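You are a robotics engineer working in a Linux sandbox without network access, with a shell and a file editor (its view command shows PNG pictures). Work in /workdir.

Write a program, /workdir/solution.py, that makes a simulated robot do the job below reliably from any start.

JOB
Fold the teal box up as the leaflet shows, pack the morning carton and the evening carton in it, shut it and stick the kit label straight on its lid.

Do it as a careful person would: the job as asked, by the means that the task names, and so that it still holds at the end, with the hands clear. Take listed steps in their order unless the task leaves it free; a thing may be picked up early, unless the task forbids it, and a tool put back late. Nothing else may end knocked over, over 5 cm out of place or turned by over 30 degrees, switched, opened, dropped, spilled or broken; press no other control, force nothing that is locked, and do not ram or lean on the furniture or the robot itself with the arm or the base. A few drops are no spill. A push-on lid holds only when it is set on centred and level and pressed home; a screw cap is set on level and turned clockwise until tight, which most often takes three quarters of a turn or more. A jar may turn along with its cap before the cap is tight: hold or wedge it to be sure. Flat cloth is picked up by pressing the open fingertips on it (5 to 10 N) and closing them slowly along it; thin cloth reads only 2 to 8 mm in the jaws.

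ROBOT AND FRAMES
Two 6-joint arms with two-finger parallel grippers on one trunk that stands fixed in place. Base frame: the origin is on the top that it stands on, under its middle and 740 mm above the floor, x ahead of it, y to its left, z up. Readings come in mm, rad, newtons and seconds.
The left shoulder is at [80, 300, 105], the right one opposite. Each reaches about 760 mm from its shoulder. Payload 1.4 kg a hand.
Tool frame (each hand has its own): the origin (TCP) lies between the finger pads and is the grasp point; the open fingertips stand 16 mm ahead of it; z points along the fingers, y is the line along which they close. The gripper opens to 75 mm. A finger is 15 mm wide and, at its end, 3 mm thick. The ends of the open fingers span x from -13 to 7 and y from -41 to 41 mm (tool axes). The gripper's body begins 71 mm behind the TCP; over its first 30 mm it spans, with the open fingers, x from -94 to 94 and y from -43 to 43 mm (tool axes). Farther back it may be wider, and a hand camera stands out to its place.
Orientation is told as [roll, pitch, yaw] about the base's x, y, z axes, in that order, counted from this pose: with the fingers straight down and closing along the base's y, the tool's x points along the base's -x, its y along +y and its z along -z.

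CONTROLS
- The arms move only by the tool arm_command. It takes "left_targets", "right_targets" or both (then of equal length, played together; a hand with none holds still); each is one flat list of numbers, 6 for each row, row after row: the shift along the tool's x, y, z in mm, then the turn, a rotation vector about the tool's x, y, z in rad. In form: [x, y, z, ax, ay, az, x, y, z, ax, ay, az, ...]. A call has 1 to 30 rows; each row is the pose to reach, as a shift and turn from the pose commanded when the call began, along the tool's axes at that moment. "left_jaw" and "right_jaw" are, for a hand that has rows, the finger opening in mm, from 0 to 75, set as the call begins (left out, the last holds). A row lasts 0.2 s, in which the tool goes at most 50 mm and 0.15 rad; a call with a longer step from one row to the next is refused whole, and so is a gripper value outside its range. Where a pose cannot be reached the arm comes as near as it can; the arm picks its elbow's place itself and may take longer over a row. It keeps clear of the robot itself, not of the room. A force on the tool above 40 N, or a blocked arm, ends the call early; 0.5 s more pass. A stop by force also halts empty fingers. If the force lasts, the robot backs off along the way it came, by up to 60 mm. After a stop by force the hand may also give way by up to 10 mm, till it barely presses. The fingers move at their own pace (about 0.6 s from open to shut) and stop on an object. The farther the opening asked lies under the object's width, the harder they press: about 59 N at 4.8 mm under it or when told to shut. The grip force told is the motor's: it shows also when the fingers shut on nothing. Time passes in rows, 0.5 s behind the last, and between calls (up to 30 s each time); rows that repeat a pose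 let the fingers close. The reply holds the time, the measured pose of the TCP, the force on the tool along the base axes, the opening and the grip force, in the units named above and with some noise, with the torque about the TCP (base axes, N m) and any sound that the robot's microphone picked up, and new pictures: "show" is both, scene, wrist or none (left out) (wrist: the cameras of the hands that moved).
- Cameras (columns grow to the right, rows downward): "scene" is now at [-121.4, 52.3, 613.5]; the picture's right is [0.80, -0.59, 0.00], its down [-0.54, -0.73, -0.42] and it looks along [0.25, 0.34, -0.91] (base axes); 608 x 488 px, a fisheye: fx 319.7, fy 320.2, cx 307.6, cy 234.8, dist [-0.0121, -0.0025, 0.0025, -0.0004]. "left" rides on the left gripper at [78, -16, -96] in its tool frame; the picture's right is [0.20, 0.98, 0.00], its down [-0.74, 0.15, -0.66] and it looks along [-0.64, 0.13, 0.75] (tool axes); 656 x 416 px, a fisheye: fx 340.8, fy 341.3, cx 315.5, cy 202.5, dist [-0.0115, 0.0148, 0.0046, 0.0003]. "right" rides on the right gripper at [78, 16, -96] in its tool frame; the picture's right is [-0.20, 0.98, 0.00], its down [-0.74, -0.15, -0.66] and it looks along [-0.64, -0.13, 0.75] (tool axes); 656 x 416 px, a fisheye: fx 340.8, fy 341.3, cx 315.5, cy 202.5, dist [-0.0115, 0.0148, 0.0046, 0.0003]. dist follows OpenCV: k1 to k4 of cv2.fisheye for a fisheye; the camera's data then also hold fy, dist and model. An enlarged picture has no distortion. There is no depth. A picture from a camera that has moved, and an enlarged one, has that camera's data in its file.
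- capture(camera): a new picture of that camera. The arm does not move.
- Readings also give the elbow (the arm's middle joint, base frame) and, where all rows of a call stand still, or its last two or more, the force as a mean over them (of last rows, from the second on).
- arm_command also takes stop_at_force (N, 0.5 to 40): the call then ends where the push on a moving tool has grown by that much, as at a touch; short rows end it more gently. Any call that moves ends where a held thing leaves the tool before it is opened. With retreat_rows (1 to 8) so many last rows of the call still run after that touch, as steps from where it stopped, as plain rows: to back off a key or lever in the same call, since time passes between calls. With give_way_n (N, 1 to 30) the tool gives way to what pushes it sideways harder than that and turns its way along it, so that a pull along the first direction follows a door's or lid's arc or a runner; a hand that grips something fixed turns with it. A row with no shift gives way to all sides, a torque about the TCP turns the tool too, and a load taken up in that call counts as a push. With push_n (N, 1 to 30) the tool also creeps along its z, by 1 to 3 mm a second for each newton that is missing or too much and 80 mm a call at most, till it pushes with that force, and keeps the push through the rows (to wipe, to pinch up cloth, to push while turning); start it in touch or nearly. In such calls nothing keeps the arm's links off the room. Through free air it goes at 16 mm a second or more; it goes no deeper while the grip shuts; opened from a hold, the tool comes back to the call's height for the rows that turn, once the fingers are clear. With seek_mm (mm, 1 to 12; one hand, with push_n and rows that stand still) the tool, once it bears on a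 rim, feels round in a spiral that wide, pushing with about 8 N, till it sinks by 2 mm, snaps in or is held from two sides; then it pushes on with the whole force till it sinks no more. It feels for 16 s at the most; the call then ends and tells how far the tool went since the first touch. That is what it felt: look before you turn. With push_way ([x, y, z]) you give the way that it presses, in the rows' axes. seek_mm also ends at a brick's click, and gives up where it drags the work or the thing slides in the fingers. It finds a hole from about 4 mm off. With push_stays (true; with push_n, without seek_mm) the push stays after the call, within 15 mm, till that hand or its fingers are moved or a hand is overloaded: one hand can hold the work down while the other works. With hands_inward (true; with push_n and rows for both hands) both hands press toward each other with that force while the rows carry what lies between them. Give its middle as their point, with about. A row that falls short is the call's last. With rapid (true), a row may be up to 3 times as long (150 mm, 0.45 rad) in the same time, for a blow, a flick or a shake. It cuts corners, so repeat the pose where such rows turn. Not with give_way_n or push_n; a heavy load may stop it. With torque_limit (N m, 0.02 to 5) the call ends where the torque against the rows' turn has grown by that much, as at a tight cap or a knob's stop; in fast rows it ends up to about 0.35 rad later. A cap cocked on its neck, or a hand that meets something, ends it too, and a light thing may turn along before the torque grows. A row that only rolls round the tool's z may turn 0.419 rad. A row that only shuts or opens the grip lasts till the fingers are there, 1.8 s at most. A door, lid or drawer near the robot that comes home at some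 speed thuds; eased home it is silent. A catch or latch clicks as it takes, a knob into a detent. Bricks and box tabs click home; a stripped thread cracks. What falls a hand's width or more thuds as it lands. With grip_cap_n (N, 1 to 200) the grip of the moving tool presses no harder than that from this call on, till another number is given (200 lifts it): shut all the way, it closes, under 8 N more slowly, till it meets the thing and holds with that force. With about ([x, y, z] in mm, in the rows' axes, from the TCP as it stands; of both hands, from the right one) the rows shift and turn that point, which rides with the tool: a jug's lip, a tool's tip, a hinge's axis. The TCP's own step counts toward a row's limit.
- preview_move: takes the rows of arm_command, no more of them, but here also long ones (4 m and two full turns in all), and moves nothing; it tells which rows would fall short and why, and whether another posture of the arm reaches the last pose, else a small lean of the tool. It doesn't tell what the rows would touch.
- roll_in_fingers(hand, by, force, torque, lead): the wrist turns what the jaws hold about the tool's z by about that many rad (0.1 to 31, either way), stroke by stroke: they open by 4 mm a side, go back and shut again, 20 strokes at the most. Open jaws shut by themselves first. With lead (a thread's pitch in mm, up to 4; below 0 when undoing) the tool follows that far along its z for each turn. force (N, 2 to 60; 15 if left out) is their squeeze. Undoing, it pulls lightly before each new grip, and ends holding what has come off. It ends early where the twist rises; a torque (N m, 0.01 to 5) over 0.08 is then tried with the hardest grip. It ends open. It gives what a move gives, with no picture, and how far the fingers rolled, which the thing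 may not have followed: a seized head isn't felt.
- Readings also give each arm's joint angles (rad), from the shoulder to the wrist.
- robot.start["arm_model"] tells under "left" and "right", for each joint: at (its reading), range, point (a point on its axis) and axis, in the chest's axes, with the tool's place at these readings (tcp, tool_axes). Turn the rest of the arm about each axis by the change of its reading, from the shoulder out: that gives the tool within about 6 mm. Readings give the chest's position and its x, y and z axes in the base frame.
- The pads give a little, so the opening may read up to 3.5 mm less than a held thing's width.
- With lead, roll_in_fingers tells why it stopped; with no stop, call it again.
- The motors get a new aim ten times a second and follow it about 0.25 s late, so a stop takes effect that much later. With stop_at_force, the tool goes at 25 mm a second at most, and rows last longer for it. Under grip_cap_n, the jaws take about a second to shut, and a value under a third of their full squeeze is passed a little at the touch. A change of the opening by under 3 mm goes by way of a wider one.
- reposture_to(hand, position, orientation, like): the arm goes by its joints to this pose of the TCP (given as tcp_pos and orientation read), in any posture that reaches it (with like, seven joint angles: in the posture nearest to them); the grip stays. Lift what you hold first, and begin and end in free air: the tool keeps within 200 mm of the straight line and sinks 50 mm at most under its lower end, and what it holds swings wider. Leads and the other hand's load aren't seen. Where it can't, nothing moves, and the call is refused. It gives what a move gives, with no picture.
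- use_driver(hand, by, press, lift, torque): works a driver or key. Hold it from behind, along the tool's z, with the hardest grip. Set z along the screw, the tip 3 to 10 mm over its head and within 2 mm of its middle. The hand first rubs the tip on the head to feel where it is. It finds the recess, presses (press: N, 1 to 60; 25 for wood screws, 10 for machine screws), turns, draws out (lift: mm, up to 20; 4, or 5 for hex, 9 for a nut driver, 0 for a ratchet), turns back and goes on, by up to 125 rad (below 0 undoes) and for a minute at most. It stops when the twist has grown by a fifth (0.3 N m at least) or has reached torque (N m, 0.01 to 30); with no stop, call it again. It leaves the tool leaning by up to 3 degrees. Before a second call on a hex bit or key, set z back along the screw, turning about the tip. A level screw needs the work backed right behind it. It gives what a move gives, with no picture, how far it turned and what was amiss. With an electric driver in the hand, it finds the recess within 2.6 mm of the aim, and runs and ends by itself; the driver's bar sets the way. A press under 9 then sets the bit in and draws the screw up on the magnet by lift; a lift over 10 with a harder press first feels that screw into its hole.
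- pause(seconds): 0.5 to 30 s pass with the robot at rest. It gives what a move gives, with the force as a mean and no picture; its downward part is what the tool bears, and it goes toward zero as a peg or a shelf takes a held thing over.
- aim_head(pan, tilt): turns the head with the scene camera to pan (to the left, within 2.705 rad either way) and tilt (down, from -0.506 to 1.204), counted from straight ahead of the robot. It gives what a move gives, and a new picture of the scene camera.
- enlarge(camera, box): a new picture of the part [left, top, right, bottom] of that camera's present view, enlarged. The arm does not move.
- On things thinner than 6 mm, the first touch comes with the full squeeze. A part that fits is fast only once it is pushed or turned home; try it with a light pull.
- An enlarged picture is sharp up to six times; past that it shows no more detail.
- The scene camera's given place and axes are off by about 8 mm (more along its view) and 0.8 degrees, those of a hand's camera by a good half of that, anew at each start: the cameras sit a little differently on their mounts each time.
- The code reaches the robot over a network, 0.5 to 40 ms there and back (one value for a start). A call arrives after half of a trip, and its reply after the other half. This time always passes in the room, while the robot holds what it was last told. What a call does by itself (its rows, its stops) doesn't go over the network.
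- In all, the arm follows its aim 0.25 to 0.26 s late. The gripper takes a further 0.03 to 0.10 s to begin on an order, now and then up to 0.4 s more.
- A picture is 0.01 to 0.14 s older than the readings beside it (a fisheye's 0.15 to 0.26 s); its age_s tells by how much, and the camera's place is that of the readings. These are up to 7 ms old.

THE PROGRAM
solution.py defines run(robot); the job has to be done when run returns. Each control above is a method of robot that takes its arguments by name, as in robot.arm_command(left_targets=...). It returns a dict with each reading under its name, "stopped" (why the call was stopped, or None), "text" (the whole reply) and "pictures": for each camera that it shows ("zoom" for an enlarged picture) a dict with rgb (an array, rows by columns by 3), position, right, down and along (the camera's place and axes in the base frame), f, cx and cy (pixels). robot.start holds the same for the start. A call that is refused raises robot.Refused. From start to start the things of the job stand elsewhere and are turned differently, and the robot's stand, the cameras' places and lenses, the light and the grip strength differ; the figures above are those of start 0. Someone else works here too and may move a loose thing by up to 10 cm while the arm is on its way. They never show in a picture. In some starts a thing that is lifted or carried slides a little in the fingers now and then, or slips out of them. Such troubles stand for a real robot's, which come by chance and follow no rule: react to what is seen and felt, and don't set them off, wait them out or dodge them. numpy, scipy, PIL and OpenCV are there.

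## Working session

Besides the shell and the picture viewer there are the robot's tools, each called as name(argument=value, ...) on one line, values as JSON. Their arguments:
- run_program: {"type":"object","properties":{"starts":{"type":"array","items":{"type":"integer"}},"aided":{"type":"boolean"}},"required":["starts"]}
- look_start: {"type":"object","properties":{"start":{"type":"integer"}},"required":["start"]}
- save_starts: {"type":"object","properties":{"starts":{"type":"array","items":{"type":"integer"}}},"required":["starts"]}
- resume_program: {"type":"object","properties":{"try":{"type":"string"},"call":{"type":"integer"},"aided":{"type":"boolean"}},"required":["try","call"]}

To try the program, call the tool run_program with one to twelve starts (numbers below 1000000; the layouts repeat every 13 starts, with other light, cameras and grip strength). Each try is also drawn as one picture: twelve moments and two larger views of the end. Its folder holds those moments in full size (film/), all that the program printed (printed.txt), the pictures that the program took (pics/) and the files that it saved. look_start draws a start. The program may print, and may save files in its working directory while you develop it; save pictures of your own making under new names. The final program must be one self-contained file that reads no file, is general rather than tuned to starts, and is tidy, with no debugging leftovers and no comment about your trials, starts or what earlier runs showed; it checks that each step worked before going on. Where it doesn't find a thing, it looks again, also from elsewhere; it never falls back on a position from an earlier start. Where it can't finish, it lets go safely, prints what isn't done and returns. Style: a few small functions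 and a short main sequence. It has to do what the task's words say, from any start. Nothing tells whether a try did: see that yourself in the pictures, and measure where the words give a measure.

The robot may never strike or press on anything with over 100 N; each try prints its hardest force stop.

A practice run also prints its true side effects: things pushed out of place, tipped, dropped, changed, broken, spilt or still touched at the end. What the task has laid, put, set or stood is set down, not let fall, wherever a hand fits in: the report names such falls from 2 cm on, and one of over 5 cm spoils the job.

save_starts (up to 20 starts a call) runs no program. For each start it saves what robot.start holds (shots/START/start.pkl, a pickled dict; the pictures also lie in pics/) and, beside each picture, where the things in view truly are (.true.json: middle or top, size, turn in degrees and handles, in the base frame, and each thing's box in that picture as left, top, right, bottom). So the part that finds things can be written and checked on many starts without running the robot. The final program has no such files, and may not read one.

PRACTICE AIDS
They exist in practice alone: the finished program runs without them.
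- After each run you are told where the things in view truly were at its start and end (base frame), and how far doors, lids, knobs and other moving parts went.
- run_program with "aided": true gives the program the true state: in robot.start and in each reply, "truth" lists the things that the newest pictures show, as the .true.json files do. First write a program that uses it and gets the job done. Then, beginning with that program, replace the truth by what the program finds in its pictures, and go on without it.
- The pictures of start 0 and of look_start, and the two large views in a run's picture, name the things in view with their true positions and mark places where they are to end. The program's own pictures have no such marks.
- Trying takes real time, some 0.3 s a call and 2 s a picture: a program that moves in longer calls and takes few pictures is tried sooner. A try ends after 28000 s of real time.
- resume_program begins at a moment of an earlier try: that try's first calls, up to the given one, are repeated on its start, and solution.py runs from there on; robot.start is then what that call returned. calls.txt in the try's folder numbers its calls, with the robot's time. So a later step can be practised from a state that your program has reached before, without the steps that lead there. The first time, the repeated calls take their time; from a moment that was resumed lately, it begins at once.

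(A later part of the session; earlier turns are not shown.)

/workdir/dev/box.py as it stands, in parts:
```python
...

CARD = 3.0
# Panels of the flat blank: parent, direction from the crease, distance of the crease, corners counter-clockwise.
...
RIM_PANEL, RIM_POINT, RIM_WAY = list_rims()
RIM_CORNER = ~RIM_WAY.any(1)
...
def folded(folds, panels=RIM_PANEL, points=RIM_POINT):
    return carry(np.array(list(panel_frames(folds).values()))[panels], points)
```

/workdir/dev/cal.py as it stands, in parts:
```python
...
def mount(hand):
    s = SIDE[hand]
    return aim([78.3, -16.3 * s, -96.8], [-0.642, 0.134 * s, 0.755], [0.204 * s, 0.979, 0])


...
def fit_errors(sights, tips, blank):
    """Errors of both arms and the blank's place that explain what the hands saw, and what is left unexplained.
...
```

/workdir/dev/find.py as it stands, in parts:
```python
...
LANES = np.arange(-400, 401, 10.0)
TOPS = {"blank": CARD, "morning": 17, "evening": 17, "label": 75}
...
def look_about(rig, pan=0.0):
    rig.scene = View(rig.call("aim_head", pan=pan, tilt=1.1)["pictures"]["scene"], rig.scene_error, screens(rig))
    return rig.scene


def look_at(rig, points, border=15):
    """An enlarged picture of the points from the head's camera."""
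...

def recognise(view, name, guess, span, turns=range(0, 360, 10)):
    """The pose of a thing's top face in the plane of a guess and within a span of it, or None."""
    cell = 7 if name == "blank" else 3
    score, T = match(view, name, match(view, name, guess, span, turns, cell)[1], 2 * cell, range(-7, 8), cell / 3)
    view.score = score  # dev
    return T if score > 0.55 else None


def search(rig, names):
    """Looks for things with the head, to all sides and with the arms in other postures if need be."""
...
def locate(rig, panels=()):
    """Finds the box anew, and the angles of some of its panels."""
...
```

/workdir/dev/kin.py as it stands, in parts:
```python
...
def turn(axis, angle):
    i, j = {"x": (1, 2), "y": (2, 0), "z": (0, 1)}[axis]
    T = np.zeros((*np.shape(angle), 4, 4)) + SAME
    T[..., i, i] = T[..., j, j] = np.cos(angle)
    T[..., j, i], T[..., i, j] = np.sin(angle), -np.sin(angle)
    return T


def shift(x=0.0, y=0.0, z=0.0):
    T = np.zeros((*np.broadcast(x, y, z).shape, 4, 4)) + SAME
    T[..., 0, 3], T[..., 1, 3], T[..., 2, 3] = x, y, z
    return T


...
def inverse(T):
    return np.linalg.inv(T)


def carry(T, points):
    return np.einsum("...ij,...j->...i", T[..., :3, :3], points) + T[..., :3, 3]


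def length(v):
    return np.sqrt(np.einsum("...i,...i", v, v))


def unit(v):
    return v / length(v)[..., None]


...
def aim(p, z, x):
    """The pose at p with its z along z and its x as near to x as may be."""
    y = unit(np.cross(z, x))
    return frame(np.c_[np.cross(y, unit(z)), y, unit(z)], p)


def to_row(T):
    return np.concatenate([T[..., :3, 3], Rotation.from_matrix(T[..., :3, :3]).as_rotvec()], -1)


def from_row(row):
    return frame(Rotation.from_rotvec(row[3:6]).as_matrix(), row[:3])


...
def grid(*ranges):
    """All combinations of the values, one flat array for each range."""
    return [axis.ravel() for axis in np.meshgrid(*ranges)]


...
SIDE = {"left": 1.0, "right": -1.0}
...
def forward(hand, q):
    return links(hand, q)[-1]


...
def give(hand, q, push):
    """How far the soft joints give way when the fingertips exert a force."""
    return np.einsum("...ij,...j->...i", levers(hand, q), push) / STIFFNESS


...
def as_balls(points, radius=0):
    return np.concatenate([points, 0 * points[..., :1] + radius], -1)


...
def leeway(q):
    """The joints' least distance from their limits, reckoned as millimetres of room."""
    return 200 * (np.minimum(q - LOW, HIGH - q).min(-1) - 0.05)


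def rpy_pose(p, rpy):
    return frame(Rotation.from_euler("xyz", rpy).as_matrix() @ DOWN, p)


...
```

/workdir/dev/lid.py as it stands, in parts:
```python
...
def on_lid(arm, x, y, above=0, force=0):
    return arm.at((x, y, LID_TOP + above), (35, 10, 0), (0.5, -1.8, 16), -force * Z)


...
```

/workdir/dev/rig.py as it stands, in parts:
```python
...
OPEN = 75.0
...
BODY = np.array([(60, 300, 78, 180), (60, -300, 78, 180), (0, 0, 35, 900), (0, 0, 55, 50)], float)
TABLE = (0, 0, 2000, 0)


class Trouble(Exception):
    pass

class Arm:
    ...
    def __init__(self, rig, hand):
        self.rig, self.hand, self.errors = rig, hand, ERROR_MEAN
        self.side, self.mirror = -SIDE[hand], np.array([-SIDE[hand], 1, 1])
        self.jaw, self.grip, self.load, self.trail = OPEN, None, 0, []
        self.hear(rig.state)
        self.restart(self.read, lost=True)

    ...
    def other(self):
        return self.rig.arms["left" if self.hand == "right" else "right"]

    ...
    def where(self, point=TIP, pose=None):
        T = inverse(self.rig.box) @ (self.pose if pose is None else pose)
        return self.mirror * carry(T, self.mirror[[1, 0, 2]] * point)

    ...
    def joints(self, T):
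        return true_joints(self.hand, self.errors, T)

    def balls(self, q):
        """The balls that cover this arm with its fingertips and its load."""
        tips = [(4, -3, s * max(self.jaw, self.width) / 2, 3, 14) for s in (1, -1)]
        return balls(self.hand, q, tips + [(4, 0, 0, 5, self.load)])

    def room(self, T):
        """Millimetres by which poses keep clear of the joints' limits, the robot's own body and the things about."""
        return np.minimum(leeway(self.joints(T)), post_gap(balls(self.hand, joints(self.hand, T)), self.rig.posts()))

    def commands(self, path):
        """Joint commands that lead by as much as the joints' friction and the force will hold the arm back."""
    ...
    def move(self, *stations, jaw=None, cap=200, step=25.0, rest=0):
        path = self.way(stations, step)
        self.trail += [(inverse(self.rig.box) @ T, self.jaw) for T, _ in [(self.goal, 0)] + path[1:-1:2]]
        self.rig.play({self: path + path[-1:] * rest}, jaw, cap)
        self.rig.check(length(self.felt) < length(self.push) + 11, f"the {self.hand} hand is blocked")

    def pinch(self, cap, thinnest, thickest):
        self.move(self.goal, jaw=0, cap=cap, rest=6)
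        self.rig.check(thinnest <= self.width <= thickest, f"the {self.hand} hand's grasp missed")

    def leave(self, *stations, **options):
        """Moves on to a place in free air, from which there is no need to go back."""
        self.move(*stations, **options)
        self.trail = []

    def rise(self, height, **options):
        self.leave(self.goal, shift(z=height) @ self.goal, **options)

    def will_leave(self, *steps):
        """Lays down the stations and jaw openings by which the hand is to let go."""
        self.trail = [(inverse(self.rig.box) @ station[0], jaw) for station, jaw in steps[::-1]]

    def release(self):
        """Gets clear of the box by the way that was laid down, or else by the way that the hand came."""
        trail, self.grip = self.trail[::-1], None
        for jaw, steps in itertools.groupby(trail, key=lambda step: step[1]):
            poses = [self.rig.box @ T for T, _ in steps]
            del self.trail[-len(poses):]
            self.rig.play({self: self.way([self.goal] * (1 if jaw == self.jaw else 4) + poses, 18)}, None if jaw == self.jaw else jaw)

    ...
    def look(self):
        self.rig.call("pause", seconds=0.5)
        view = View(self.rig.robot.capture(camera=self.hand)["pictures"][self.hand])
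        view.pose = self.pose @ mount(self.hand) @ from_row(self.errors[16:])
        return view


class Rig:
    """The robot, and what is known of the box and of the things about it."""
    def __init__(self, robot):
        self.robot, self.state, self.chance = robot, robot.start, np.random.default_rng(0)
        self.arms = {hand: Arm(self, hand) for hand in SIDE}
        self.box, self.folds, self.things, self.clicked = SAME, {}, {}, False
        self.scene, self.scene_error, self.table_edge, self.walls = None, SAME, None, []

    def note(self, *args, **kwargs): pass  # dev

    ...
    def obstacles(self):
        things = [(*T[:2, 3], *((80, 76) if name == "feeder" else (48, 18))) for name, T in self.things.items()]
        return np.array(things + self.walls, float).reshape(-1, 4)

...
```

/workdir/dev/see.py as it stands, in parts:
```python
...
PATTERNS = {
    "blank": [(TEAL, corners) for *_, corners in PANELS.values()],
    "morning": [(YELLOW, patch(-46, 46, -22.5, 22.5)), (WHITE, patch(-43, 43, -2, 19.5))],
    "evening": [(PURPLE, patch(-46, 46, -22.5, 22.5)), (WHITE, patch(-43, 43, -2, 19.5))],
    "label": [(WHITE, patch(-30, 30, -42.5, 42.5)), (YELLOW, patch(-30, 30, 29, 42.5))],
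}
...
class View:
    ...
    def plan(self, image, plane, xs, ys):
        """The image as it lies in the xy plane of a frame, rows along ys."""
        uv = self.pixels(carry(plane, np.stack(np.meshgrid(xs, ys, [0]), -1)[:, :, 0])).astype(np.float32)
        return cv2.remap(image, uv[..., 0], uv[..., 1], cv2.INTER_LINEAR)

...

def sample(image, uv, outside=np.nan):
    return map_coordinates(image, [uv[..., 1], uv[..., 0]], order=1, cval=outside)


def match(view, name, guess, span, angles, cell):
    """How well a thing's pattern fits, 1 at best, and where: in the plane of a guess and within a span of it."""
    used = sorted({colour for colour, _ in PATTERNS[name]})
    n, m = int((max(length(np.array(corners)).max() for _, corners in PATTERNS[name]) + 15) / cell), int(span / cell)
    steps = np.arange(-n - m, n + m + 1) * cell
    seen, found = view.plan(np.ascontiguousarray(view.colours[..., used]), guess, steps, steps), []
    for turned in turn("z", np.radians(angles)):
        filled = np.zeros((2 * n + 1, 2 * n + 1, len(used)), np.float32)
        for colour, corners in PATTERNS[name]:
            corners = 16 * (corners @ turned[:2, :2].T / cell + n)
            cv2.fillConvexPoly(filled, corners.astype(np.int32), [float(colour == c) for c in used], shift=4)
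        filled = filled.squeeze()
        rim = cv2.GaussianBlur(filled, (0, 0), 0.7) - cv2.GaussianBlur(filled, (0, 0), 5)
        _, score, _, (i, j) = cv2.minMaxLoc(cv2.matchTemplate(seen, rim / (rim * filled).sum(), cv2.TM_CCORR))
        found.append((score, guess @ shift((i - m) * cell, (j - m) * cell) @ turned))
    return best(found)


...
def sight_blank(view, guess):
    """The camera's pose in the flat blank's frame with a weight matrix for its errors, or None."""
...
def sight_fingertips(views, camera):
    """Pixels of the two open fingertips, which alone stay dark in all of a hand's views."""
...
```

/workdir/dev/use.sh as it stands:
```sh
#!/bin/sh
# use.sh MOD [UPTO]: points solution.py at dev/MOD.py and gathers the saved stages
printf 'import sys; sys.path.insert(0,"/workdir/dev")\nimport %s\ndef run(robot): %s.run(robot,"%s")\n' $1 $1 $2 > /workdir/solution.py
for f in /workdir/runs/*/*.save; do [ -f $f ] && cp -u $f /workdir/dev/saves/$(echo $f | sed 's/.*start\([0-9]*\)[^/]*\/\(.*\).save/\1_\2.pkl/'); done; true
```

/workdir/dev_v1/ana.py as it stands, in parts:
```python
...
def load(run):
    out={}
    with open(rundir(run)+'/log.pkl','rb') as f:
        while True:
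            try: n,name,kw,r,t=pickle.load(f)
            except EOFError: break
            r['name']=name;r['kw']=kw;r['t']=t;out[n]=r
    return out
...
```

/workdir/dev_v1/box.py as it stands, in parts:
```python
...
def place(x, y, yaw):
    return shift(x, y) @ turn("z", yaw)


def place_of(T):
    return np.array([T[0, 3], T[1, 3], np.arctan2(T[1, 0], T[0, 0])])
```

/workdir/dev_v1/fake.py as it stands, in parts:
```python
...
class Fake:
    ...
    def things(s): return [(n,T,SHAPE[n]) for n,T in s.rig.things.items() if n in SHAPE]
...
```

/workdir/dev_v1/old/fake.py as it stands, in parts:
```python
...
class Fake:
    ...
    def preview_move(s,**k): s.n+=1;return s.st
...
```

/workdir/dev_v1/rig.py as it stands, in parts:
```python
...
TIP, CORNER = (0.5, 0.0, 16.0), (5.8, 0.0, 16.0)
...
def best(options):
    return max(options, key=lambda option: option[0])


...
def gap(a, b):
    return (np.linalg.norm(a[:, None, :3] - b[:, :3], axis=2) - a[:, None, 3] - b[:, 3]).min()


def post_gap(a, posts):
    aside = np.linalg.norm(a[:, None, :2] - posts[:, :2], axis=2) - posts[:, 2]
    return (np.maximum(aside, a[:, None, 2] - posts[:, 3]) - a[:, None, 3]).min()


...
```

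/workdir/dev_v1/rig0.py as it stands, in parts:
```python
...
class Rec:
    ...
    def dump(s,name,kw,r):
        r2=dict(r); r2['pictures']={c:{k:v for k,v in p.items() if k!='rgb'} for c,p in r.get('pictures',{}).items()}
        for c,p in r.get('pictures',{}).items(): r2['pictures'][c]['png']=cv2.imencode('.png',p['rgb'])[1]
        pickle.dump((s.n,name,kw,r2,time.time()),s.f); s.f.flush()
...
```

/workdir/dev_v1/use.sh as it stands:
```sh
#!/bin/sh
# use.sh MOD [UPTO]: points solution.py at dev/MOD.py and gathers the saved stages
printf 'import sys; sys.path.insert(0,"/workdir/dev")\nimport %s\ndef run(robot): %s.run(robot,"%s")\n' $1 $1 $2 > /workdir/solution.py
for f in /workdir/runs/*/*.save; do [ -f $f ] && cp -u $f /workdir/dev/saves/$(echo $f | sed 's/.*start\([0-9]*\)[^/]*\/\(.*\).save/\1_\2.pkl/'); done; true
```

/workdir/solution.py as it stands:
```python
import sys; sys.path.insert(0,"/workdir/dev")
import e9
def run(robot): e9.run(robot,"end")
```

```bash
cd /workdir/dev; 
python3 - <<'E'
s=open('rig.py').read()
s=s.replace('''    def will_leave(self, *steps):
        """Lays down the stations and jaw openings by which the hand is to let go."""
        self.trail = [(inverse(self.rig.box) @ station[0], jaw) for station, jaw in steps[::-1]]
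''','''    def will_leave(self, *steps, springs=()):
        """Lays down the stations and jaw openings by which the hand is to let go, and how folds will then spring back."""
        self.trail, self.springs = [(inverse(self.rig.box) @ station[0], jaw) for station, jaw in steps[::-1]], springs
''')
s=s.replace('''        trail, self.grip = self.trail[::-1], None
''','''        self.rig.folds.update(self.springs)
        trail, self.grip, self.springs = self.trail[::-1], None, ()
''')
s=s.replace("self.jaw, self.grip, self.load, self.trail = OPEN, None, 0, []","self.jaw, self.grip, self.load, self.trail, self.springs = OPEN, None, 0, [], None")
s=s.replace("self.rig.folds.update(self.springs)\n        trail, self.grip, self.springs = self.trail[::-1], None, ()","self.rig.folds.update(self.springs or {})\n        trail, self.grip, self.springs = self.trail[::-1], None, None")
s=s.replace('''        self.trail += [(inverse(self.rig.box) @ T, self.jaw) for T, _ in [(self.goal, 0)] + path[1:-1:2]]
''','''        if self.springs is None:
            self.trail += [(inverse(self.rig.box) @ T, self.jaw) for T, _ in [(self.goal, 0)] + path[1:-1:2]]
''')
s=s.replace('''        self.move(*stations, **options)
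        self.trail = []
''','''        self.move(*stations, **options)
        self.trail, self.springs = [], None
''')
s=s.replace('''        things = [(*T[:2, 3], *((80, 76) if name == "feeder" else (48, 18))) for name, T in self.things.items()]
''','''        things = [(*carry(T, (x, y, 0))[:2], radius, T[2, 3]) for name, T in self.things.items() for x, y, radius in BULKS[name]]
''')
s=s.replace('''TABLE = (0, 0, 2000, 0)
''','''TABLE = (0, 0, 2000, 0)
# The same for the things, in their own frames; the label stands for its feeder.
BULKS = {"label": [(0, -10, 42)] + [(x, y, 42) for x in (-28, 28) for y in (12, 68)],
         **dict.fromkeys(("morning", "evening"), [(-23, 0, 30), (23, 0, 30)])}
''')
s=s.replace("self.scene, self.scene_error, self.table_edge, self.walls","self.scene, self.scene_error, self.borders, self.walls")
s=s.replace('''    def room(self, T):
        """Millimetres by which poses keep clear of the joints' limits, the robot's own body and the things about."""
        return np.minimum(leeway(self.joints(T)), post_gap(balls(self.hand, joints(self.hand, T)), self.rig.posts()))
''','''    def room(self, T):
        """Millimetres by which poses keep clear of the joints' limits, the robot's own body and the things about."""
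        own, posts = balls(self.hand, joints(self.hand, T)), self.rig.posts()
        return np.minimum.reduce([leeway(self.joints(T)), post_gap(own, posts[1:]), post_gap(own[..., 1:, :], posts[:1]) + 10])
''')
open('rig.py','w').write(s)
E
cat > plan.py <<'E'
from find import *

# ---- Choosing the box's place by rehearsing a step ----


class StandIn(Arm):
    """An arm that only notes the stations that it is sent to."""

    pose = property(lambda self: self.goal)
    felt = property(lambda self: self.push)

    def travel(self, station, jaw=None):
        self.release()
        self.rig.play({self: self.way([station], 999)[-1:]})

    def park(self):
        self.release()
        self.rig.busy.pop(self.hand, None)


class Rehearsal(Rig):
    """Goes through a step without the robot, to tell how much room the arms would have with the box at other places."""

    def __init__(self, rig, hand, step):
        super().__init__(rig.robot)
        self.real, self.folds, self.borders, self.walls = rig, dict(rig.folds), 0 * LANES, rig.walls
        self.arms, self.busy, self.moments = {hand: StandIn(self, hand) for hand in SIDE}, {}, []
        step(self.arms[hand])

    def check(self, good, complaint):
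        pass

    def call(self, control, **arguments):
        pass

    def play(self, paths, jaw=None, cap=200):
        for arm, path in paths.items():
            for arm.goal, arm.push in path[::-5][::-1]:
                self.busy[arm.hand] = arm.goal, arm.push
                self.moments.append(dict(self.busy))

    def room(self, places):
        rooms, known = [], {}
        for moment in self.moments:
            for hand, (T, push) in moment.items():
                if id(T) not in known:
                    q = joints(hand, places @ T)
                    # The robot keeps clear of itself by the poses that it is told, which lead by what the joints give.
                    led = q + give(hand, q, places[..., :3, :3] @ push)
                    known[id(T)] = balls(hand, np.stack([q, led]))[..., 1:, :]
                    rooms += [self.real.arms[hand].room(places @ T), leeway(led) + 8, post_gap(known[id(T)][1], BODY)]
            if len(moment) == 2:
                rooms.append(gap(*(known[id(T)] for T, _ in moment.values())).min(0))
        self.rooms = rooms  # dev
        return np.min(rooms, 0)


def crowding(rig, places, spare):
    """How badly the box would be in the way of the other things at each of the places."""
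    rim, posts = carry(places[..., None, :, :], folded(rig.folds)[::5]), rig.obstacles()
    gaps = (length(rim[..., None, :2] - posts[:, :2]) - posts[:, 2]).min(-2)
    return (np.maximum(spare - gaps, 0) * np.minimum(posts[:, 3], 60) / 10).max(-1)


def overhang(rig, places, points):
    """How far points of the box lie beyond the free table."""
    spots = carry(places[..., None, :, :], np.array(points, float))
    return (spots[..., 0] - np.interp(spots[..., 1], LANES, rig.borders)).max(-1)


def best_place(rig, merit, start):
    for spread in (1, 1, 0.4, 0.15):
        others = place_of(start) + spread * rig.chance.uniform(-1, 1, (250, 3)) * [70, 200, 0.6]
        places = np.concatenate([[start], place(*others.T)])
        score, start = best(zip(merit(places), places))
    return score, start
E
cat > lay.py <<'E'
from plan import *

# ---- The flat blank: learning the arms' errors from it, and laying it out ----

# The middle and the mean radius of its friction on the table.
BALANCE, SPREAD = np.array([0.0, 50.0, 0.0]), 125.0
# Spots on the right half of its edge where a fingertip may push it, with the way inward.
EDGES = [(20, -110.3, 0, 1), (70, -110.3, 0, 1), (131, -78, -1, 0), (185, -47, 0, 1), (210.5, -28, -1, 0), (210.5, 28, -1, 0),
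         (185, 47, 0, -1), (131, 78, -1, 0), (127, 170, -1, 0), (105, 194, -0.33, -0.94), (73, 230, -1, 0), (30, 262, 0, -1)]


def viewpoints(arm, count):
    """Widely differing poses above the middle of the table, from each of which the hand's camera sees much of the blank."""
    rig = arm.rig
    rim, middle = carry(rig.box, RIM_POINT[::3]), [215, 0.5 * rig.box[1, 3] + 60 * SIDE[arm.hand], 0]

    def draw(roll):
        p = middle + rig.chance.uniform([-110, -130, 35], [110, 130, 110])
        away = unit((p - [60, 300 * SIDE[arm.hand], 0]) * [1, 1, 0])
        lean = rig.chance.uniform(-0.1, 0.9) * away + rig.chance.uniform(-0.5, 0.5) * np.cross(away, Z)
        return aim(p, lean - Z, -away) @ turn("z", roll + rig.chance.uniform(-0.3, 0.3))

    for roll in np.linspace(-1.5, 1.5, count):
        poses = np.array([draw(roll) for _ in range(300)])
        poses = poses[arm.room(poses) > 28][:12]
        cameras = (poses @ mount(arm.hand))[:, None]
        rays = unit(carry(inverse(cameras), rim))
        seen = (rays[..., 2] > 0.6) & (np.abs(rays[..., 1] + 0.15) < 0.4)
        yield from poses[np.argsort((seen * unit(cameras[..., :3, 3] - rim)[..., 2]).sum(1))[-1:]]


def calibrate(rig):
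    """Learns the errors of both arms and of the head's camera, and the blank's exact place, from their views of it."""
    sights, tips, before = {}, {}, rig.box
    for hand, arm in rig.arms.items():
        looks = []
        for T in viewpoints(arm, 11):
            arm.travel(T, jaw=OPEN)
            looks.append((arm.look(), arm.q))
        arm.park()
        sights[hand] = [(q, *sight) for view, q in looks if (sight := sight_blank(view, rig.box))]
        rig.note(f"sights {len(sights[hand])} of {len(looks)}")  # dev
        rig.check(len(sights[hand]) > 5, f"the {hand} hand's camera hardly sees the box")
        tips[hand] = looks[0][0], sight_fingertips([view for view, _ in looks], mount(hand))
    locate(rig)
    rig.check(length(place_of(inverse(before) @ rig.box)) < 12, "the box was moved while the hands looked at it")
    errors, blank, rest = fit_errors(sights, tips, rig.box)
    sight = sight_blank(view := look_at(rig, rig.rims()[:, :3]), rig.box)
    rig.note(f"calibrated {rest:.2f}")  # dev
    rig.check(sight and rest < 4, "the cameras' views of the box do not agree")
    rig.box, rig.scene_error = blank, rig.scene_error @ inverse(view.pose) @ blank @ sight[0]
    for hand, arm in rig.arms.items():
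        arm.errors = errors[hand]
    look_about(rig)


def list_pushes():
    """The ways to push the flat blank: the spot on its edge, the direction and how the blank then moves, step by step."""
    pushes = []
    for (x, y, dx, dy), s, slant in itertools.product(EDGES, (1, -1), (-0.3, 0, 0.3)):
        spot, way = np.array([s * x, y, 0.0]), carry(turn("z", slant), [s * dx, dy, 0])
        spin = np.cross(spot - BALANCE, way) / (SPREAD**2 + np.sum((spot - BALANCE) ** 2))
        step = shift(*spot + 8 * way) @ turn("z", 8 * spin[2]) @ shift(*-spot)
        pushes.append((spot, way, [np.linalg.matrix_power(step, n) for n in range(26)]))
    return [np.array(column) for column in zip(*pushes)]


def pushing_pose(arm, spot, way, places):
    """The room for it and the pose in the blank's frame with which trailing fingertips can follow it through the places."""
    across = np.cross(way, Z)
    poses = np.array([aim(spot, lean * across - trail * way - Z, camera) for trail in (0.15, 0.4)
                      for lean in (-0.6, -0.3, 0, 0.3, 0.6) for camera in (across, -across, way)])
    poses = poses @ shift(np.where(poses[:, 2, 0] > 0, 5, -5.8), 0, -16.3)
    ends = np.array([places[0] @ shift(*-20 * way), places[-1]])
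    return best(zip(arm.room(np.vstack([ends, shift(z=40) @ ends, places[::4]])[:, None] @ poses).min(0), poses))


def plan_push(rig, goal, failures):
    """The push that brings the blank nearest to the goal: its number, arm, pose and direction, and the places passed."""
    spots, ways, steps = list_pushes()
    places = rig.box @ steps
    off = length(carry(places, BALANCE) - carry(goal, BALANCE))
    rearmost = carry(places[..., None, :, :], RIM_POINT[RIM_CORNER])[..., 0].min(-1)
    risk = crowding(rig, places, 5) + 4 * np.maximum(overhang(rig, places, [BALANCE]) + 30, 0) + 5 * np.maximum(-110 - rearmost, 0)
    cost = np.hypot(0.8 * off, 150 * place_of(inverse(goal) @ places)[..., 2]) + 0.3 * off + failures[:, None]
    cost += risk + 2 * np.maximum.accumulate(risk, 1)
    for i, n in zip(*np.unravel_index(np.argsort(cost[:, 1:], None), (len(spots), 25))):
        for arm in sorted(rig.arms.values(), key=lambda arm: arm.side * carry(rig.box, spots[i])[1]):
            room, T = pushing_pose(arm, spots[i], ways[i], places[i, :n + 2])
            if room > 10:
                return i, arm, T, ways[i], places[i, :n + 2]
    raise Trouble("the flat box lies out of reach")


def push_blank(arm, T, way, places):
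    rig, poses = arm.rig, np.vstack([[places[0] @ shift(*-16 * way)], places @ shift(*-2 * way)]) @ T
    # Beyond the table's edge the card droops, so the fingertips go lower there.
    poses = shift(z=-np.clip(0.4 * (overhang(rig, poses, [TIP]) - 15), 0, 10)) @ poses
    arm.travel(shift(z=40) @ poses[0], jaw=1)
    arm.will_leave()
    arm.move(shift(z=8) @ poses[0], *[(P, -0.8 * Z) for P in poses], step=9)
    rig.note(f"pushed {len(places)} {place_of(places[-1]) * [1, 1, 57.3]}", arm)  # dev
    arm.leave(shift(z=12) @ places[-1] @ shift(*-6 * way) @ T, shift(z=40) @ places[-1] @ T)
    rig.box = places[-1]
    arm.park()
    locate(rig)


def lay_out(rig, merit):
    """Pushes the flat blank to a place of good merit, with its lid pointing away from the robot."""
    score, goal = best_place(rig, merit, place(190, rig.box[1, 3] / 2, -np.pi / 2))
    failures = np.zeros((2 * len(EDGES), 3))
    for _ in range(20):
        rig.note(f"goal {place_of(goal) * [1, 1, 57.3]} {score:.0f} now {merit(rig.box):.0f}")  # dev
        if merit(rig.box) > score - 8 or (np.abs(place_of(inverse(goal) @ rig.box)) < [12, 9, 0.06]).all():
            return
        number, arm, T, way, places = plan_push(rig, goal, failures.ravel())
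        push_blank(arm, T, way, places)
        start, end, now = carry(np.array([places[0], places[-1], rig.box]) @ T, TIP)
        failures *= 0.7
        failures[number // 3] += 150 * (length(now - start) < 0.3 * length(end - start))
    raise Trouble("the flat box could not be brought between the arms")
E
cat > pack.py <<'E'
from side import *

# ---- The cartons ----


def approach(rig, name, plan):
    """Brings a hand before a thing as planned, and follows the thing until the hand's camera finds it where it should be."""
    for _ in range(5):
        thing = rig.things.pop(name) if name in rig.things else search(rig, [name])[name]
        arm, jaw, before, *details = plan(thing)
        rig.things[name] = thing
        arm.other.park()
        arm.travel(thing @ before, jaw=jaw)
        seen = recognise(view := arm.look(), name, rig.things.pop(name), 130)
        rig.note(f"hand sees {name} {view.score:.2f} {None if seen is None else place_of(inverse(thing) @ seen) * [1, 1, 57.3]}")  # dev
        if seen is not None:
            rig.things[name] = seen
            if length(place_of(inverse(thing) @ seen) * [1, 1, 60]) < 14:
                return arm, *details
    raise Trouble(f"the hand's camera does not find the {name}")


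def carton_grasp(rig, carton, height):
    """The arm that has most room for a carton, its grasp in the carton's frame and its pose when it puts it in the box."""
    options, rims = [], rig.rims()
    flip, skew, tilt = grid((0, np.pi), (-0.25, 0, 0.25), (-0.12, 0, 0.12))

    def room(arm, poses):
        poses = np.stack([poses, shift(z=90 - poses[:, 2, 3]) @ poses])
        return np.minimum(arm.room(poses), gap(balls(arm.hand, joints(arm.hand, poses))[..., 1:5, :], rims) + 8).min(0).clip(max=25)

    for arm, lean, along in itertools.product(rig.arms.values(), np.arange(-0.3, 0.65, 0.15), (-15, 0, 15)):
        grasp = shift(along) @ turn("y", lean) @ aim([0, 0, 16], -Z, X)
        takes = shift(z=-12) @ turn("z", flip + skew) @ turn("x", tilt) @ grasp
        puts = rig.box @ shift(0, 5, height + 5) @ turn("z", np.array([0, np.pi])) @ grasp
        # The closing fingers set a carton straight that they meet a little askew.
        a, take = best(zip(room(arm, carton @ takes) - 25 * (abs(skew) + abs(tilt)), takes))
        b, put = best(zip(room(arm, puts), puts))
        options.append((min(a, b) - 5 * abs(lean - 0.2) - 0.2 * abs(along), arm, OPEN, shift(z=50) @ take, take, put))
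    rig.note(f"grasp {best(options)[0]:.0f} {best(options)[1].hand}")  # dev
    return best(options)[1:]


def pack(rig, name, height):
    arm, take, put = approach(rig, name, lambda carton: carton_grasp(rig, carton, height))
    take, above = rig.things.pop(name) @ take, shift(z=95 - put[2, 3]) @ put
    before = shift(*-45 * rig.box[:3, 1]) @ above
    arm.move(shift(z=45) @ take, shift(z=15) @ take, take, step=10)
    arm.pinch(40, 39, 49)
    arm.load = 45
    arm.rise(55)
    arm.travel(before)
    arm.move(above, shift(z=10) @ put, put, (put, -2 * Z), step=10)
    rig.note("put", arm)  # dev
    arm.load = 0
    arm.move(put, jaw=54, rest=3)
    arm.leave(above, before)


def is_packed(rig, name, height):
    seen = recognise(look_at(rig, rig.rims()[:, :3]), name, rig.box @ shift(0, 5, height + TOPS[name]), 45)
    return seen is not None and (np.abs(carry(inverse(rig.box) @ seen, outline(name))[:, :2]) < [82, 55]).all()
E
cat > label.py <<'E'
from lid import *

# ---- The label ----

FINGER_EDGE = np.array([(6, 2, 16), (-5, 2, 16), (-17, 4, 3), (-30, 7, -11), (-50, 15, -32), (6, 7, -11), (6, 15, -32)])
LABEL_PLACE = shift(20, 0, LID_TOP)


def label_spot(azimuth):
    """Where the fingertips pinch the label, with y along the fingers."""
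    return shift(np.clip(20 * azimuth, -15, 15), -28 - 5 * abs(np.sin(azimuth))) @ turn("z", azimuth)


def pinching(tilt, camera, jaw=0):
    """The hand's pose about its lower fingertip, with its camera to the right (1) or to the left (-1)."""
    return turn("x", tilt) @ aim([0, 0, 16], -Z, camera * X) @ shift(y=-camera * jaw / 2)


def scoop(azimuth, tilt, camera):
    """Poses by which the lower finger gets under the label's overhang and lifts it, and the pose that pinches it."""
    low = -2 - 15 / np.tan(tilt)
    return np.array([label_spot(azimuth) @ shift(0, y, z) @ pinching(tilt, camera, jaw)
                     for y, z, jaw in ((-28, 30, 50), (-28, low, 50), (0, low, 50), (0, 1, 50), (0, 1, 14), (0, 1, 0))])


def laying(target, spot, tilt, camera, share=0):
    """The hand's pose with the label's far edge at its place; at share 1 the label is straight, at 0 it lies flat."""
    reach, slope = carry(inverse(spot), outline("label"))[:, 1].max(), share * (np.pi / 2 - tilt)
    return target @ spot @ shift(0, reach * (1 - np.cos(slope)), reach * np.sin(slope) + 3.5) @ pinching(tilt, camera)


def on_label(arm, x, y, above=0, force=0):
    return on_lid(arm, x + arm.side * LABEL_PLACE[0, 3], y, above + 2, force)


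def feeder_gap(spheres):
    beyond = np.abs(spheres[..., :3] - (0, 38, -50)) - (60, 61, 50)
    return (length(np.maximum(beyond, 0)) + np.minimum(beyond.max(-1), 0) - spheres[..., 3]).min(-1)


def best_laying(arm, spot, camera):
    """The merit of the best way to lay the label, the label's place and the hand's tilt."""
    flip, tilt = grid((0, np.pi), np.radians(np.arange(35, 61, 5)))
    targets = arm.rig.box @ LABEL_PLACE @ turn("z", flip)
    low, high = laying(targets, spot, tilt, camera), shift(z=25) @ laying(targets, spot, tilt, camera, 1)
    presser = balls(arm.other.hand, joints(arm.other.hand, on_label(arm.other, 12, 0)[0]))
    room = np.min([arm.room(low), arm.room(high), gap(balls(arm.hand, joints(arm.hand, low))[:, 1:], presser[1:])], 0)
    return best(zip(np.minimum(room, 15) + 20 * tilt, targets, tilt))


def label_grasp(rig, label):
    options, tilts = [], np.radians(np.arange(30, 76, 5))
    for arm, azimuth, camera in itertools.product(rig.arms.values(), np.radians(np.arange(-90, 91, 10)), (1, -1)):
        poses = scoop(azimuth, tilts, camera)
        own = balls(arm.hand, joints(arm.hand, label @ poses))[..., 1:, :]
        room = np.minimum(arm.room(label @ poses), feeder_gap(as_balls(carry(inverse(label), own[..., :3]), own[..., 3:]))).min(0)
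        finger = as_balls(carry(poses[2][:, None], (FINGER_EDGE + 25 * Y) * [1, camera, 1]))
        merit, poses = best(zip(2 * np.minimum(room, 6) + 4 * np.minimum(feeder_gap(finger), 2) + 20 * tilts, poses.swapaxes(0, 1)))
        options.append((merit + best_laying(arm, label_spot(azimuth), camera)[0], arm, 50, poses[0], poses, label_spot(azimuth), camera))
    rig.note(f"grasp {best(options)[0]:.0f} {best(options)[1].hand} {place_of(best(options)[5]) * [1, 1, 57.3]} {np.degrees(np.arccos(-best(options)[3][2, 2])):.0f}")  # dev
    return best(options)[1:]


def take_label(rig):
    arm, poses, spot, camera = approach(rig, "label", lambda label: label_grasp(rig, label))
    label = rig.things["label"]
    arm.move(*label @ poses[:4], step=6)
    rig.note("scooped", arm)  # dev
    arm.move(label @ poses[4], jaw=14, step=7, rest=1)
    arm.move(label @ poses[5], jaw=0, rest=3)
    arm.leave(label @ shift(0, 22, 65) @ poses[5], step=4)
    arm.load = 45
    return arm, spot, camera


def find_label(rig, guess):
    seen = recognise(view := look_at(rig, carry(guess, outline("label")), 25), "label", guess, 25, range(-40, 41, 8), 0.4)
    rig.note(f"label {view.score:.2f} {None if seen is None else place_of(inverse(guess) @ seen) * [1, 1, 57.3]}")  # dev
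    rig.check(seen is not None, "the label is lost")
    return seen


def lay_label(arm, spot, camera):
    """Lays the label down from its far edge on; the other hand pins it while the fingers draw out."""
    rig, presser = arm.rig, arm.other
    _, target, tilt = best_laying(arm, spot, camera)
    arm.travel(shift(z=25) @ laying(target, spot, tilt, camera, 1))
    fingers = arm.pose @ inverse(pinching(np.pi / 2, camera))
    spot = inverse(find_label(rig, fingers @ inverse(spot))) @ fingers
    arm.move(*[shift(z=z) @ laying(target, spot, tilt, camera, 1) for z in (20, 8)], step=6)
    arm.move(*[laying(target, spot, tilt, camera, share) for share in np.linspace(1, 0, 9)], step=4)
    presser.travel(on_label(presser, 12, 0, 30), jaw=1)
    presser.move(on_label(presser, 12, 0, 6), on_label(presser, 12, 0), on_label(presser, 12, 0, 0, 7), step=6)
    rig.note("pinned", arm, presser)  # dev
    out = [target @ spot @ shift(0, y, z) @ pinching(tilt, camera, 12) for y, z in ((0, 4.5), (-35, 5.5), (-45, 32))]
    arm.load = 0
    arm.move(out[0], jaw=12, rest=2)
    arm.leave(*out[1:], step=3)
    return target


def smooth_label(arm):
    arm.travel(on_label(arm, 14, 0, 30), jaw=1)
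    for x in (12, 24):
        arm.leave(on_label(arm, x, 0, 5), *[on_label(arm, x, y, 0, 4) for y in (0, 37, -37)], on_label(arm, x, -37, 5), step=10)
    arm.rise(30)
E
python3 - <<'E'
s=open('see.py').read()
s=s.replace('''def sample(image''','''def outline(name):
    return np.array([(x, y, 0.0) for _, corners in PATTERNS[name] for x, y in corners])


def sample(image''')
s=s.replace("int((max(length(np.array(corners)).max() for _, corners in PATTERNS[name]) + 15) / cell)","int((length(outline(name)).max() + 15) / cell)")
open('see.py','w').write(s)
s=open('find.py').read()
s=s.replace("turns=range(0, 360, 10)):","turns=range(0, 360, 10), least=0.55):").replace("score > 0.55","score > least")
open('find.py','w').write(s)
s=open('box.py').read()
s=s.replace("CARD = 3.0","CARD, LID_TOP = 3.0, 60.0")
open('box.py','w').write(s)
E
cat > f1.py <<'E'
"""room of each step at the place where it was tried"""
from label import *
from lab import *
import sys
class R: start=pickle.load(open('/workdir/shots/10/start.pkl','rb'))
EARS={f'{s} {w} ear':88 for s in SIDE for w in ('front','back')}
def sh(h): return {f'{h} {p}':90 for p in ('outer','top','inner')}
def held(grip,*steps):
    def f(arm):
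        grip(arm.other)
        for s in steps: s(arm)
    return f
def STEPS(h):
    o='left' if h=='right' else 'right';T={'front':85,'back':85,**EARS,**sh(h),**sh(o)};W={**T,'left wing':88,'right wing':88}
    return {'back':(bend_back,{}),'front':(bend_front,{'back':45}),'back2':(raise_back,{'back':45,'front':54}),
    'fear':(held(grip_front,fold_front_ear),{'back':75,'front':64}),'bear':(held(grip_front,fold_back_ear),{'back':70,'front':64}),
    'raise':(held(grip_front,raise_side),{'back':67,'front':64,**EARS}),
    'side1':(lambda a:held(grip_front,close_first_side)(a.other),{'back':67,'front':64,**EARS,h+' outer':48}),
    'raise2':(held(grip_side,raise_side),{'back':85,'front':85,**EARS,**sh(o)}),
    'side2':(held(grip_side,close_side),{'back':85,'front':85,**EARS,**sh(o),h+' outer':48}),
    'wing':(held(grip_side,fold_wing),T),'tuck':(held(grip_side,fold_tuck),W),'shut':(shut_lid,{**W,'tuck':57})}
if __name__=='__main__':
    rig=Rig(R);rig.things={'label':place(266,375,2.2)@shift(z=75)}
    for n in STEPS('left'):
        o=n
        for h in SIDE:
            f,rig.folds=STEPS(h)[n];t=time.time();r=Rehearsal(rig,h,f)
            o+=f' | {h} {len(r.moments)} '+' '.join(f'{r.room(place(x,y,np.radians(a))):.0f}' for x,y,a in ((253,0,-90),(265,-60,-103)))
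            s,B=best_place(rig,lambda P:r.room(P)-5*np.maximum(P[:,0,3]-260,0),place(220,0,-1.57));o+=f' best {s:.0f} {place_of(B)*[1,1,57.3]} {time.time()-t:.1f}s'
        print(o)
E
python3 f1.py
```

```text
back | left 22 28 -83 best 28 [194.7 -26.8 -76.8] 0.7s | right 12 28 28 best 28 [208.4  -0.7 -85.2] 0.4s
front | left 15 43 -83 best 50 [254.6  17.7 -89.3] 0.3s | right 15 43 25 best 49 [257.6 -21.  -92.7] 0.3s
back2 | left 17 25 5 best 37 [ 232.6 -140.1  -77.1] 0.5s | right 17 24 -25 best 37 [ 253.3   22.9 -121.7] 0.5s
fear | left 13 7 -14 best 7 [254.9 -45.9 -68.9] 0.4s | right 13 7 -41 best 7 [251.6  -3.4 -85.1] 0.4s
bear | left 18 24 -14 best 27 [259.3   8.3 -87.1] 0.5s | right 18 24 -3 best 30 [250.3 -14.9 -88.6] 0.6s
raise | left 25 -30 -18 best 5 [ 258.4  -27.9 -107.6] 0.7s | right 25 -8 -40 best 22 [259.2   2.1 -80.8] 0.7s
side1 | left 54 -27 -62 best -3 [ 259.5 -162.3  -74.6] 1.7s | right 54 -27 -60 best 5 [259.7 -85.4 -75.8] 1.7s
raise2 | left 24 -30 28 best 28 [ 256.   -63.3 -109.6] 0.6s | right 24 -8 -40 best 28 [254.4  61.2 -76.6] 0.6s
side2 | left 37 -22 -2 best 12 [ 255.8  -11.7 -111.6] 1.1s | right 37 -22 -60 best 11 [245.6  49.4 -69. ] 1.2s
wing | left 18 28 28 best 28 [259.8   1.2 -92.8] 0.5s | right 18 28 -4 best 28 [254.6  83.1 -75.5] 0.5s
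tuck | left 23 -37 10 best 14 [ 259.6  -96.3 -100.9] 0.7s | right 23 -37 -68 best 15 [259.4 104.5 -73.1] 0.7s
shut | left 22 56 19 best 62 [259.8  44.1 -76.7] 0.7s | right 22 56 56 best 62 [255.3 -30.1 -99.3] 0.7s
```

```bash
cd /workdir/dev; cat > f2.py <<'E'
"""what limits a step: f2.py step hand x y yaw ..."""
from f1 import *
import inspect
_play=Rehearsal.play
def play(self,paths,jaw=None,cap=200):
    n=len(self.moments);_play(self,paths,jaw,cap)
    fr=[f for f in inspect.stack(0) if os.path.basename(f.filename) in ('fold.py','side.py','lid.py','label.py','pack.py')][:1]
    self.__dict__.setdefault('tags',[]).extend([f'{fr[0].function}:{fr[0].lineno}' if fr else '?']*(len(self.moments)-n))
Rehearsal.play=play
def why(rig,r,B,k=4):
    bad={}
    def put(key,v): bad[key]=min(bad.get(key,999),v)
    for m,tag in zip(r.moments,r.tags):
        bs=[]
        for h,(T,push) in m.items():
            q=joints(h,B@T);led=q+give(h,q,B[:3,:3]@push);qq=rig.arms[h].joints(B@T);j=np.minimum(qq-LOW,HIGH-qq).argmin()
            put((h[0],f'J{j+1}{"-+"[int(qq[j]>(LOW+HIGH)[j]/2)]}'),0) if 0 else 0
            for key,v in [(f'J{j+1}{"-+"[int(qq[j]>(LOW+HIGH)[j]/2)]}',leeway(qq)),('led',leeway(led)+8),('body',post_gap(balls(h,q),BODY[:2])),('pole',post_gap(balls(h,q),BODY[2:])),('ledbody',post_gap(balls(h,led)[1:],BODY)+.1),('table',post_gap(balls(h,q)[1:],np.array([TABLE]))+10)]+([('thing',post_gap(balls(h,q),rig.obstacles()))] if len(rig.obstacles()) else []):
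                if v<bad.get(h[0]+key,(999,))[0]: bad[h[0]+key]=v,tag
            bs.append(balls(h,np.stack([q,led]))[:,1:])
        if len(bs)==2 and (v:=gap(*bs).min())<bad.get('arms',(999,))[0]: bad['arms']=v,tag
    return '; '.join(f'{n} {v:.0f} {t}' for n,(v,t) in sorted(bad.items(),key=lambda x:x[1])[:k] if v<15)
if __name__=='__main__':
    rig=Rig(R);rig.things={'label':place(266,375,2.2)@shift(z=75)}
    for n in sys.argv[1].split(','):
        f,rig.folds=STEPS(sys.argv[2])[n];r=Rehearsal(rig,sys.argv[2],f)
        for p in sys.argv[3:]:
            x,y,a=eval(p);print(n,p,why(rig,r,place(x,y,np.radians(a))))
E
python3 f2.py fear,bear,raise,side1,side2,tuck right 253,0,-90 253,0,-75 240,150,-80 240,-150,-80; grep -h "located" ../runs/03[345]*/out.txt ../runs/04[5-8]*/out.txt | head -8
```

```text
fear 253,0,-90 arms 7 follow:20; rbody 9 fold_flap:136; rledbody 9 fold_flap:136
fear 253,0,-75 lpole -4 grip_front:121; lledbody -3 grip_front:121; arms 7 follow:20
fear 240,150,-80 lbody -67 grip_front:121; lledbody -67 grip_front:121; lthing -2 grip_front:129; arms 7 follow:20
fear 240,-150,-80 lpole -7 grip_front:121; lledbody -7 grip_front:121; rJ6- 2 fold_flap:136; rbody 2 fold_flap:136
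bear 253,0,-90 
bear 253,0,-75 lpole -4 grip_front:121; lledbody -3 grip_front:121
bear 240,150,-80 lbody -67 grip_front:121; lledbody -67 grip_front:121; lthing -2 grip_front:129
bear 240,-150,-80 lpole -7 grip_front:121; lledbody -7 grip_front:121; rledbody -1 follow:20; rbody 2 fold_flap:141
raise 253,0,-90 rbody -8 raise_side:38; rledbody -8 raise_side:38
raise 253,0,-75 lpole -4 grip_front:121; lledbody -3 grip_front:121
raise 240,150,-80 lbody -67 grip_front:121; lledbody -67 grip_front:121; lthing -2 raise_side:42
raise 240,-150,-80 rbody -19 raise_side:41; rledbody -18 raise_side:41; rJ4+ -14 raise_side:36; lpole -7 grip_front:121
side1 253,0,-90 lledbody -27 wedge_ears:57; rledbody -19 seat_tab:114; lbody -17 wedge_ears:57; rbody -8 seat_tab:114
side1 253,0,-75 lledbody -45 wedge_ears:57; lbody -36 wedge_ears:57; lled -28 wedge_ears:57; lJ3+ -21 wedge_ears:57
side1 240,150,-80 lthing -37 wedge_ears:55; lledbody -32 wedge_ears:57; lbody -27 wedge_ears:57; lled 2 wedge_ears:57
side1 240,-150,-80 rbody -53 grip_side:19; rledbody -53 grip_side:19; lledbody -9 wedge_ears:57; rJ4+ 2 roll_over:78
side2 253,0,-90 arms -22 seat_tab:104; rledbody -19 seat_tab:114; rbody -8 seat_tab:114; rled 0 seat_tab:114
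side2 253,0,-75 arms 6 seat_tab:104
side2 240,150,-80 arms -23 seat_tab:104; lledbody -22 grip_side:24; lbody -21 grip_side:19; lthing 13 grip_side:20
side2 240,-150,-80 rbody -29 seat_tab:114; rledbody -29 seat_tab:114; rJ4+ 2 roll_over:78; arms 7 seat_tab:104
tuck 253,0,-90 rbody -37 fold_tuck:28; rledbody -37 fold_tuck:28; rJ3+ -23 fold_tuck:28; rled -16 fold_tuck:28
tuck 253,0,-75 rJ4+ -31 fold_tuck:25; rbody -30 fold_tuck:28; rledbody -30 fold_tuck:28; rled -23 fold_tuck:25
tuck 240,150,-80 lbody -34 grip_side:19; lledbody -34 grip_side:19; lJ4+ 12 grip_side:19
tuck 240,-150,-80 rJ4- -303 fold_tuck:28; rled -293 fold_tuck:28; rJ4+ -124 fold_tuck:25; rJ6- -104 fold_tuck:28
[188] located B(259.0 -4.1 -90.6) B65 F89 rBE83 rFE90 | box[257,-1,2]-90/0 B65 F89 rBE83 rFE90
[212] located B(264.9 -8.1 -89.6) B67 F90 lBE88 lFE84 rBE82 rFE90 | box[263,-5,2]-89/0 B67 F90 lBE88 lFE84 rBE82 rFE90
[220] located B(268.0 -6.2 -88.6) B69 F90 lBE88 lFE84 rBE82 rFE90 rO46 | box[266,-3,2]-88/0 B69 F90 lBE88 lFE84 rFE90 rO46
[225] located B(270.0 -6.2 -87.6) B69 F57 lBE88 lFE84 rBE83 rFE90 rO46 | box[268,-3,2]-87/0 B69 F57 rBE83 rFE90 rO46
[232] located B(270.0 -7.2 -86.6) B69 F90 lBE88 lFE84 rBE83 rFE90 rO45 | box[268,-4,2]-86/0 B69 F90 lBE88 lFE84 rBE83 rFE90 rO45
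[270] located B(270.0 -7.2 -86.6) B85 F85 lBE84 lFE84 rBE90 rFE90 rI86 rO90 rT95 | box[268,-4,2]-86/0 B85 F85 lBE84 lFE84 rBE90 rFE90 rI86 rO90 rT95
[282] located B(264.4 -59.1 -102.6) B85 F85 lBE84 lFE84 lO41 rBE89 rFE89 rI85 rO90 rT95 | box[263,-56,2]-102/0 B85 F85 lO41 rBE89 rFE89 rI85 rO90 rT95
[306] located B(265.4 -64.1 -103.6) B85 F85 lBE88 lFE80 lI90 lO90 lT90 rBE90 rFE90 rI86 rO90 rT94 | box[264,-61,1]-103/0 B85 F85 lBE88 lFE80 rBE90 rFE90 rI86 rO90 rT94
```

```bash
cd /workdir/dev; python3 f2.py side1,raise right 270,-7,-86.6; python3 f2.py side2,tuck,wing,shut left 265,-62,-103;python3 f2.py wing right 265,-62,-103; grep -l preview_move ../runs/*/calls.txt | head; python3 - <<'E'
from ana import *
import glob,os
seen=0
for d in sorted(glob.glob('/workdir/runs/*/log.pkl')):
    nm=d.split('/')[-2];a=nm.split('_')
    try: L=load(f'{int(a[0])}_{a[1][5:]}')
    except Exception as e: continue
    for n,r in L.items():
        if r['name']=='preview_move' and seen<3: seen+=1;print(nm,n,r['text'][:600],list(r))
        for l in r['text'].splitlines():
            if 'out of reach' in l: print(nm,n,l[:260])
E
```

```text
side1 270,-7,-86.6 lledbody -28 wedge_ears:57; lbody -18 wedge_ears:57; rledbody -14 seat_tab:114; rbody -3 seat_tab:114
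raise 270,-7,-86.6 rbody 15 raise_side:45; rledbody 15 raise_side:45
side2 265,-62,-103 arms -2 seat_tab:104
tuck 265,-62,-103 lbody 10 fold_tuck:28; lledbody 10 fold_tuck:28; lJ4- 10 fold_tuck:28
wing 265,-62,-103 
shut 265,-62,-103 
wing 265,-62,-103 rbody -5 fold_flap:141; rledbody -5 fold_flap:141
../runs/003_start10/calls.txt
../runs/016_start4/calls.txt
006_start10 29 right hand out of reach, approached as far as the arm can: row 20 (row 20: the arm would meet the other arm; short by 3.0 mm and 0.0 rad)
006_start10 32 right hand out of reach, approached as far as the arm can: row 15 (row 15: the arm would meet the other arm; short by 3.0 mm and 0.0 rad)
006_start10 33 right hand out of reach, approached as far as the arm can: row 2 (row 2: the arm would meet the other arm; short by 12.0 mm and 0.017 rad)
006_start10 39 right hand out of reach, approached as far as the arm can: row 1 (row 1: the arm would meet the other arm; short by 4.0 mm and 0.0 rad)
012_start0 4 left hand out of reach, approached as far as the arm can: row 3 (row 3: the arm would meet the robot's body; short by 4.0 mm and 0.0 rad)
015_start0 104 right hand out of reach, approached as far as the arm can: row 25 (row 25: the arm would meet the robot's body; short by 3.0 mm and 0.0 rad)
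015_start10 93 left hand out of reach, approached as far as the arm can: row 7 (row 7: the arm would meet the robot's body; short by 9.0 mm and 0.035 rad)
016_start4 100 every row is in reach ['stopped', 'text', 'every row is in reach', 'truth', 'pictures', 'name', 'kw', 't']
016_start4 101 right hand would fall short: row 11, 12 (row 11: joint 4 at its end (1 is at the shoulder); short by 47.0 mm and 3.63 rad; no clear posture reaches the last pose from here; it does with the tool turned by [-0.105, 0.175, 0.157] rad about the base axes) ['stopped', 'text', 'right hand would fall short', 'truth', 'pictures', 'name', 'kw', 't']
016_start4 102 right hand would fall short: row 12 (row 12: the arm would meet the robot's body; short by 52.0 mm and 0.122 rad; no clear posture reaches the last pose from here) ['stopped', 'text', 'right hand would fall short', 'truth', 'pictures', 'name', 'kw', 't']
019_start10 150 right hand out of reach, approached as far as the arm can: row 3 (row 3: the arm would meet the other arm; short by 6.0 mm and 0.0 rad)
054_start10 411 right hand out of reach, approached as far as the arm can: row 11 (row 11: the arm would meet the robot's body; short by 9.0 mm and 0.052 rad)
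```

```bash
cd /workdir/dev; cat > p1.py <<'E'
"""guard probes"""
from f1 import *
def make():
    rig=Rig(R);rig.things={'label':place(266,975,2.2)@shift(z=75)};M=[];r=np.random.default_rng(1)
    for h in SIDE:
        for n in STEPS(h):
            f,rig.folds=STEPS(h)[n];M+=Rehearsal(rig,h,f).moments
    out={'body':[],'pole':[],'arms':[]}
    while min(len(v)*(2 if k=='pole' else 1) for k,v in out.items())<500:
        m=M[r.integers(len(M))];B=place(r.uniform(120,300),r.uniform(-230,230),r.uniform(-2.1,-1))
        q={h:joints(h,B@T@from_row(r.normal(0,1,6)*[5,5,5,.06,.06,.06])) for h,(T,_) in m.items()}
        g={h:(post_gap(balls(h,v),BODY[:2]),post_gap(balls(h,v),BODY[2:]),leeway(v)) for h,v in q.items()}
        for h in q:
            b,p,l=g[h]
            if l>-5 and -60<b<10 and p>30 and len(out['body'])<500: out['body'].append({h:q[h]})
            if l>-5 and -50<p<15 and b>10 and len(out['pole'])<250: out['pole'].append({h:q[h]})
        if len(q)==2 and np.min(list(g.values()))>0 and -35<gap(*(balls(h,v)[1:] for h,v in q.items()))<15 and len(out['arms'])<500: out['arms'].append(q)
    P=[(k,q) for k,v in out.items() for q in v];pickle.dump(P,open('/workdir/dev/probes.pkl','wb'))
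def run(robot,upto):
    P=pickle.load(open('/workdir/dev/probes.pkl','rb'))[NO()%4::4];s=robot.start;res=[];t=time.time()
    T0={h:rpy_pose(s[h+'_tcp_pos'],s[h+'_orientation']) for h in SIDE}
    for i in np.random.default_rng(0).permutation(len(P)):
        k,q=P[i]
        kw={h+'_targets':to_row(inverse(T0[h])@forward(h,np.linspace(joints(h,T0[h]),v,7)[1:])).ravel().tolist() for h,v in q.items()}
        try: res.append((k,q,robot.preview_move(**kw)['text']))
        except robot.Refused as e: res.append((k,q,'REFUSED '+str(e)))
        pickle.dump(res,open('res.pkl','wb'))
        if time.time()-t>240: break
if __name__=='__main__': make()
E
time python3 p1.py; sh use.sh p1
```

```text
real	0m17.889s
user	0m17.946s
sys	0m0.065s
```

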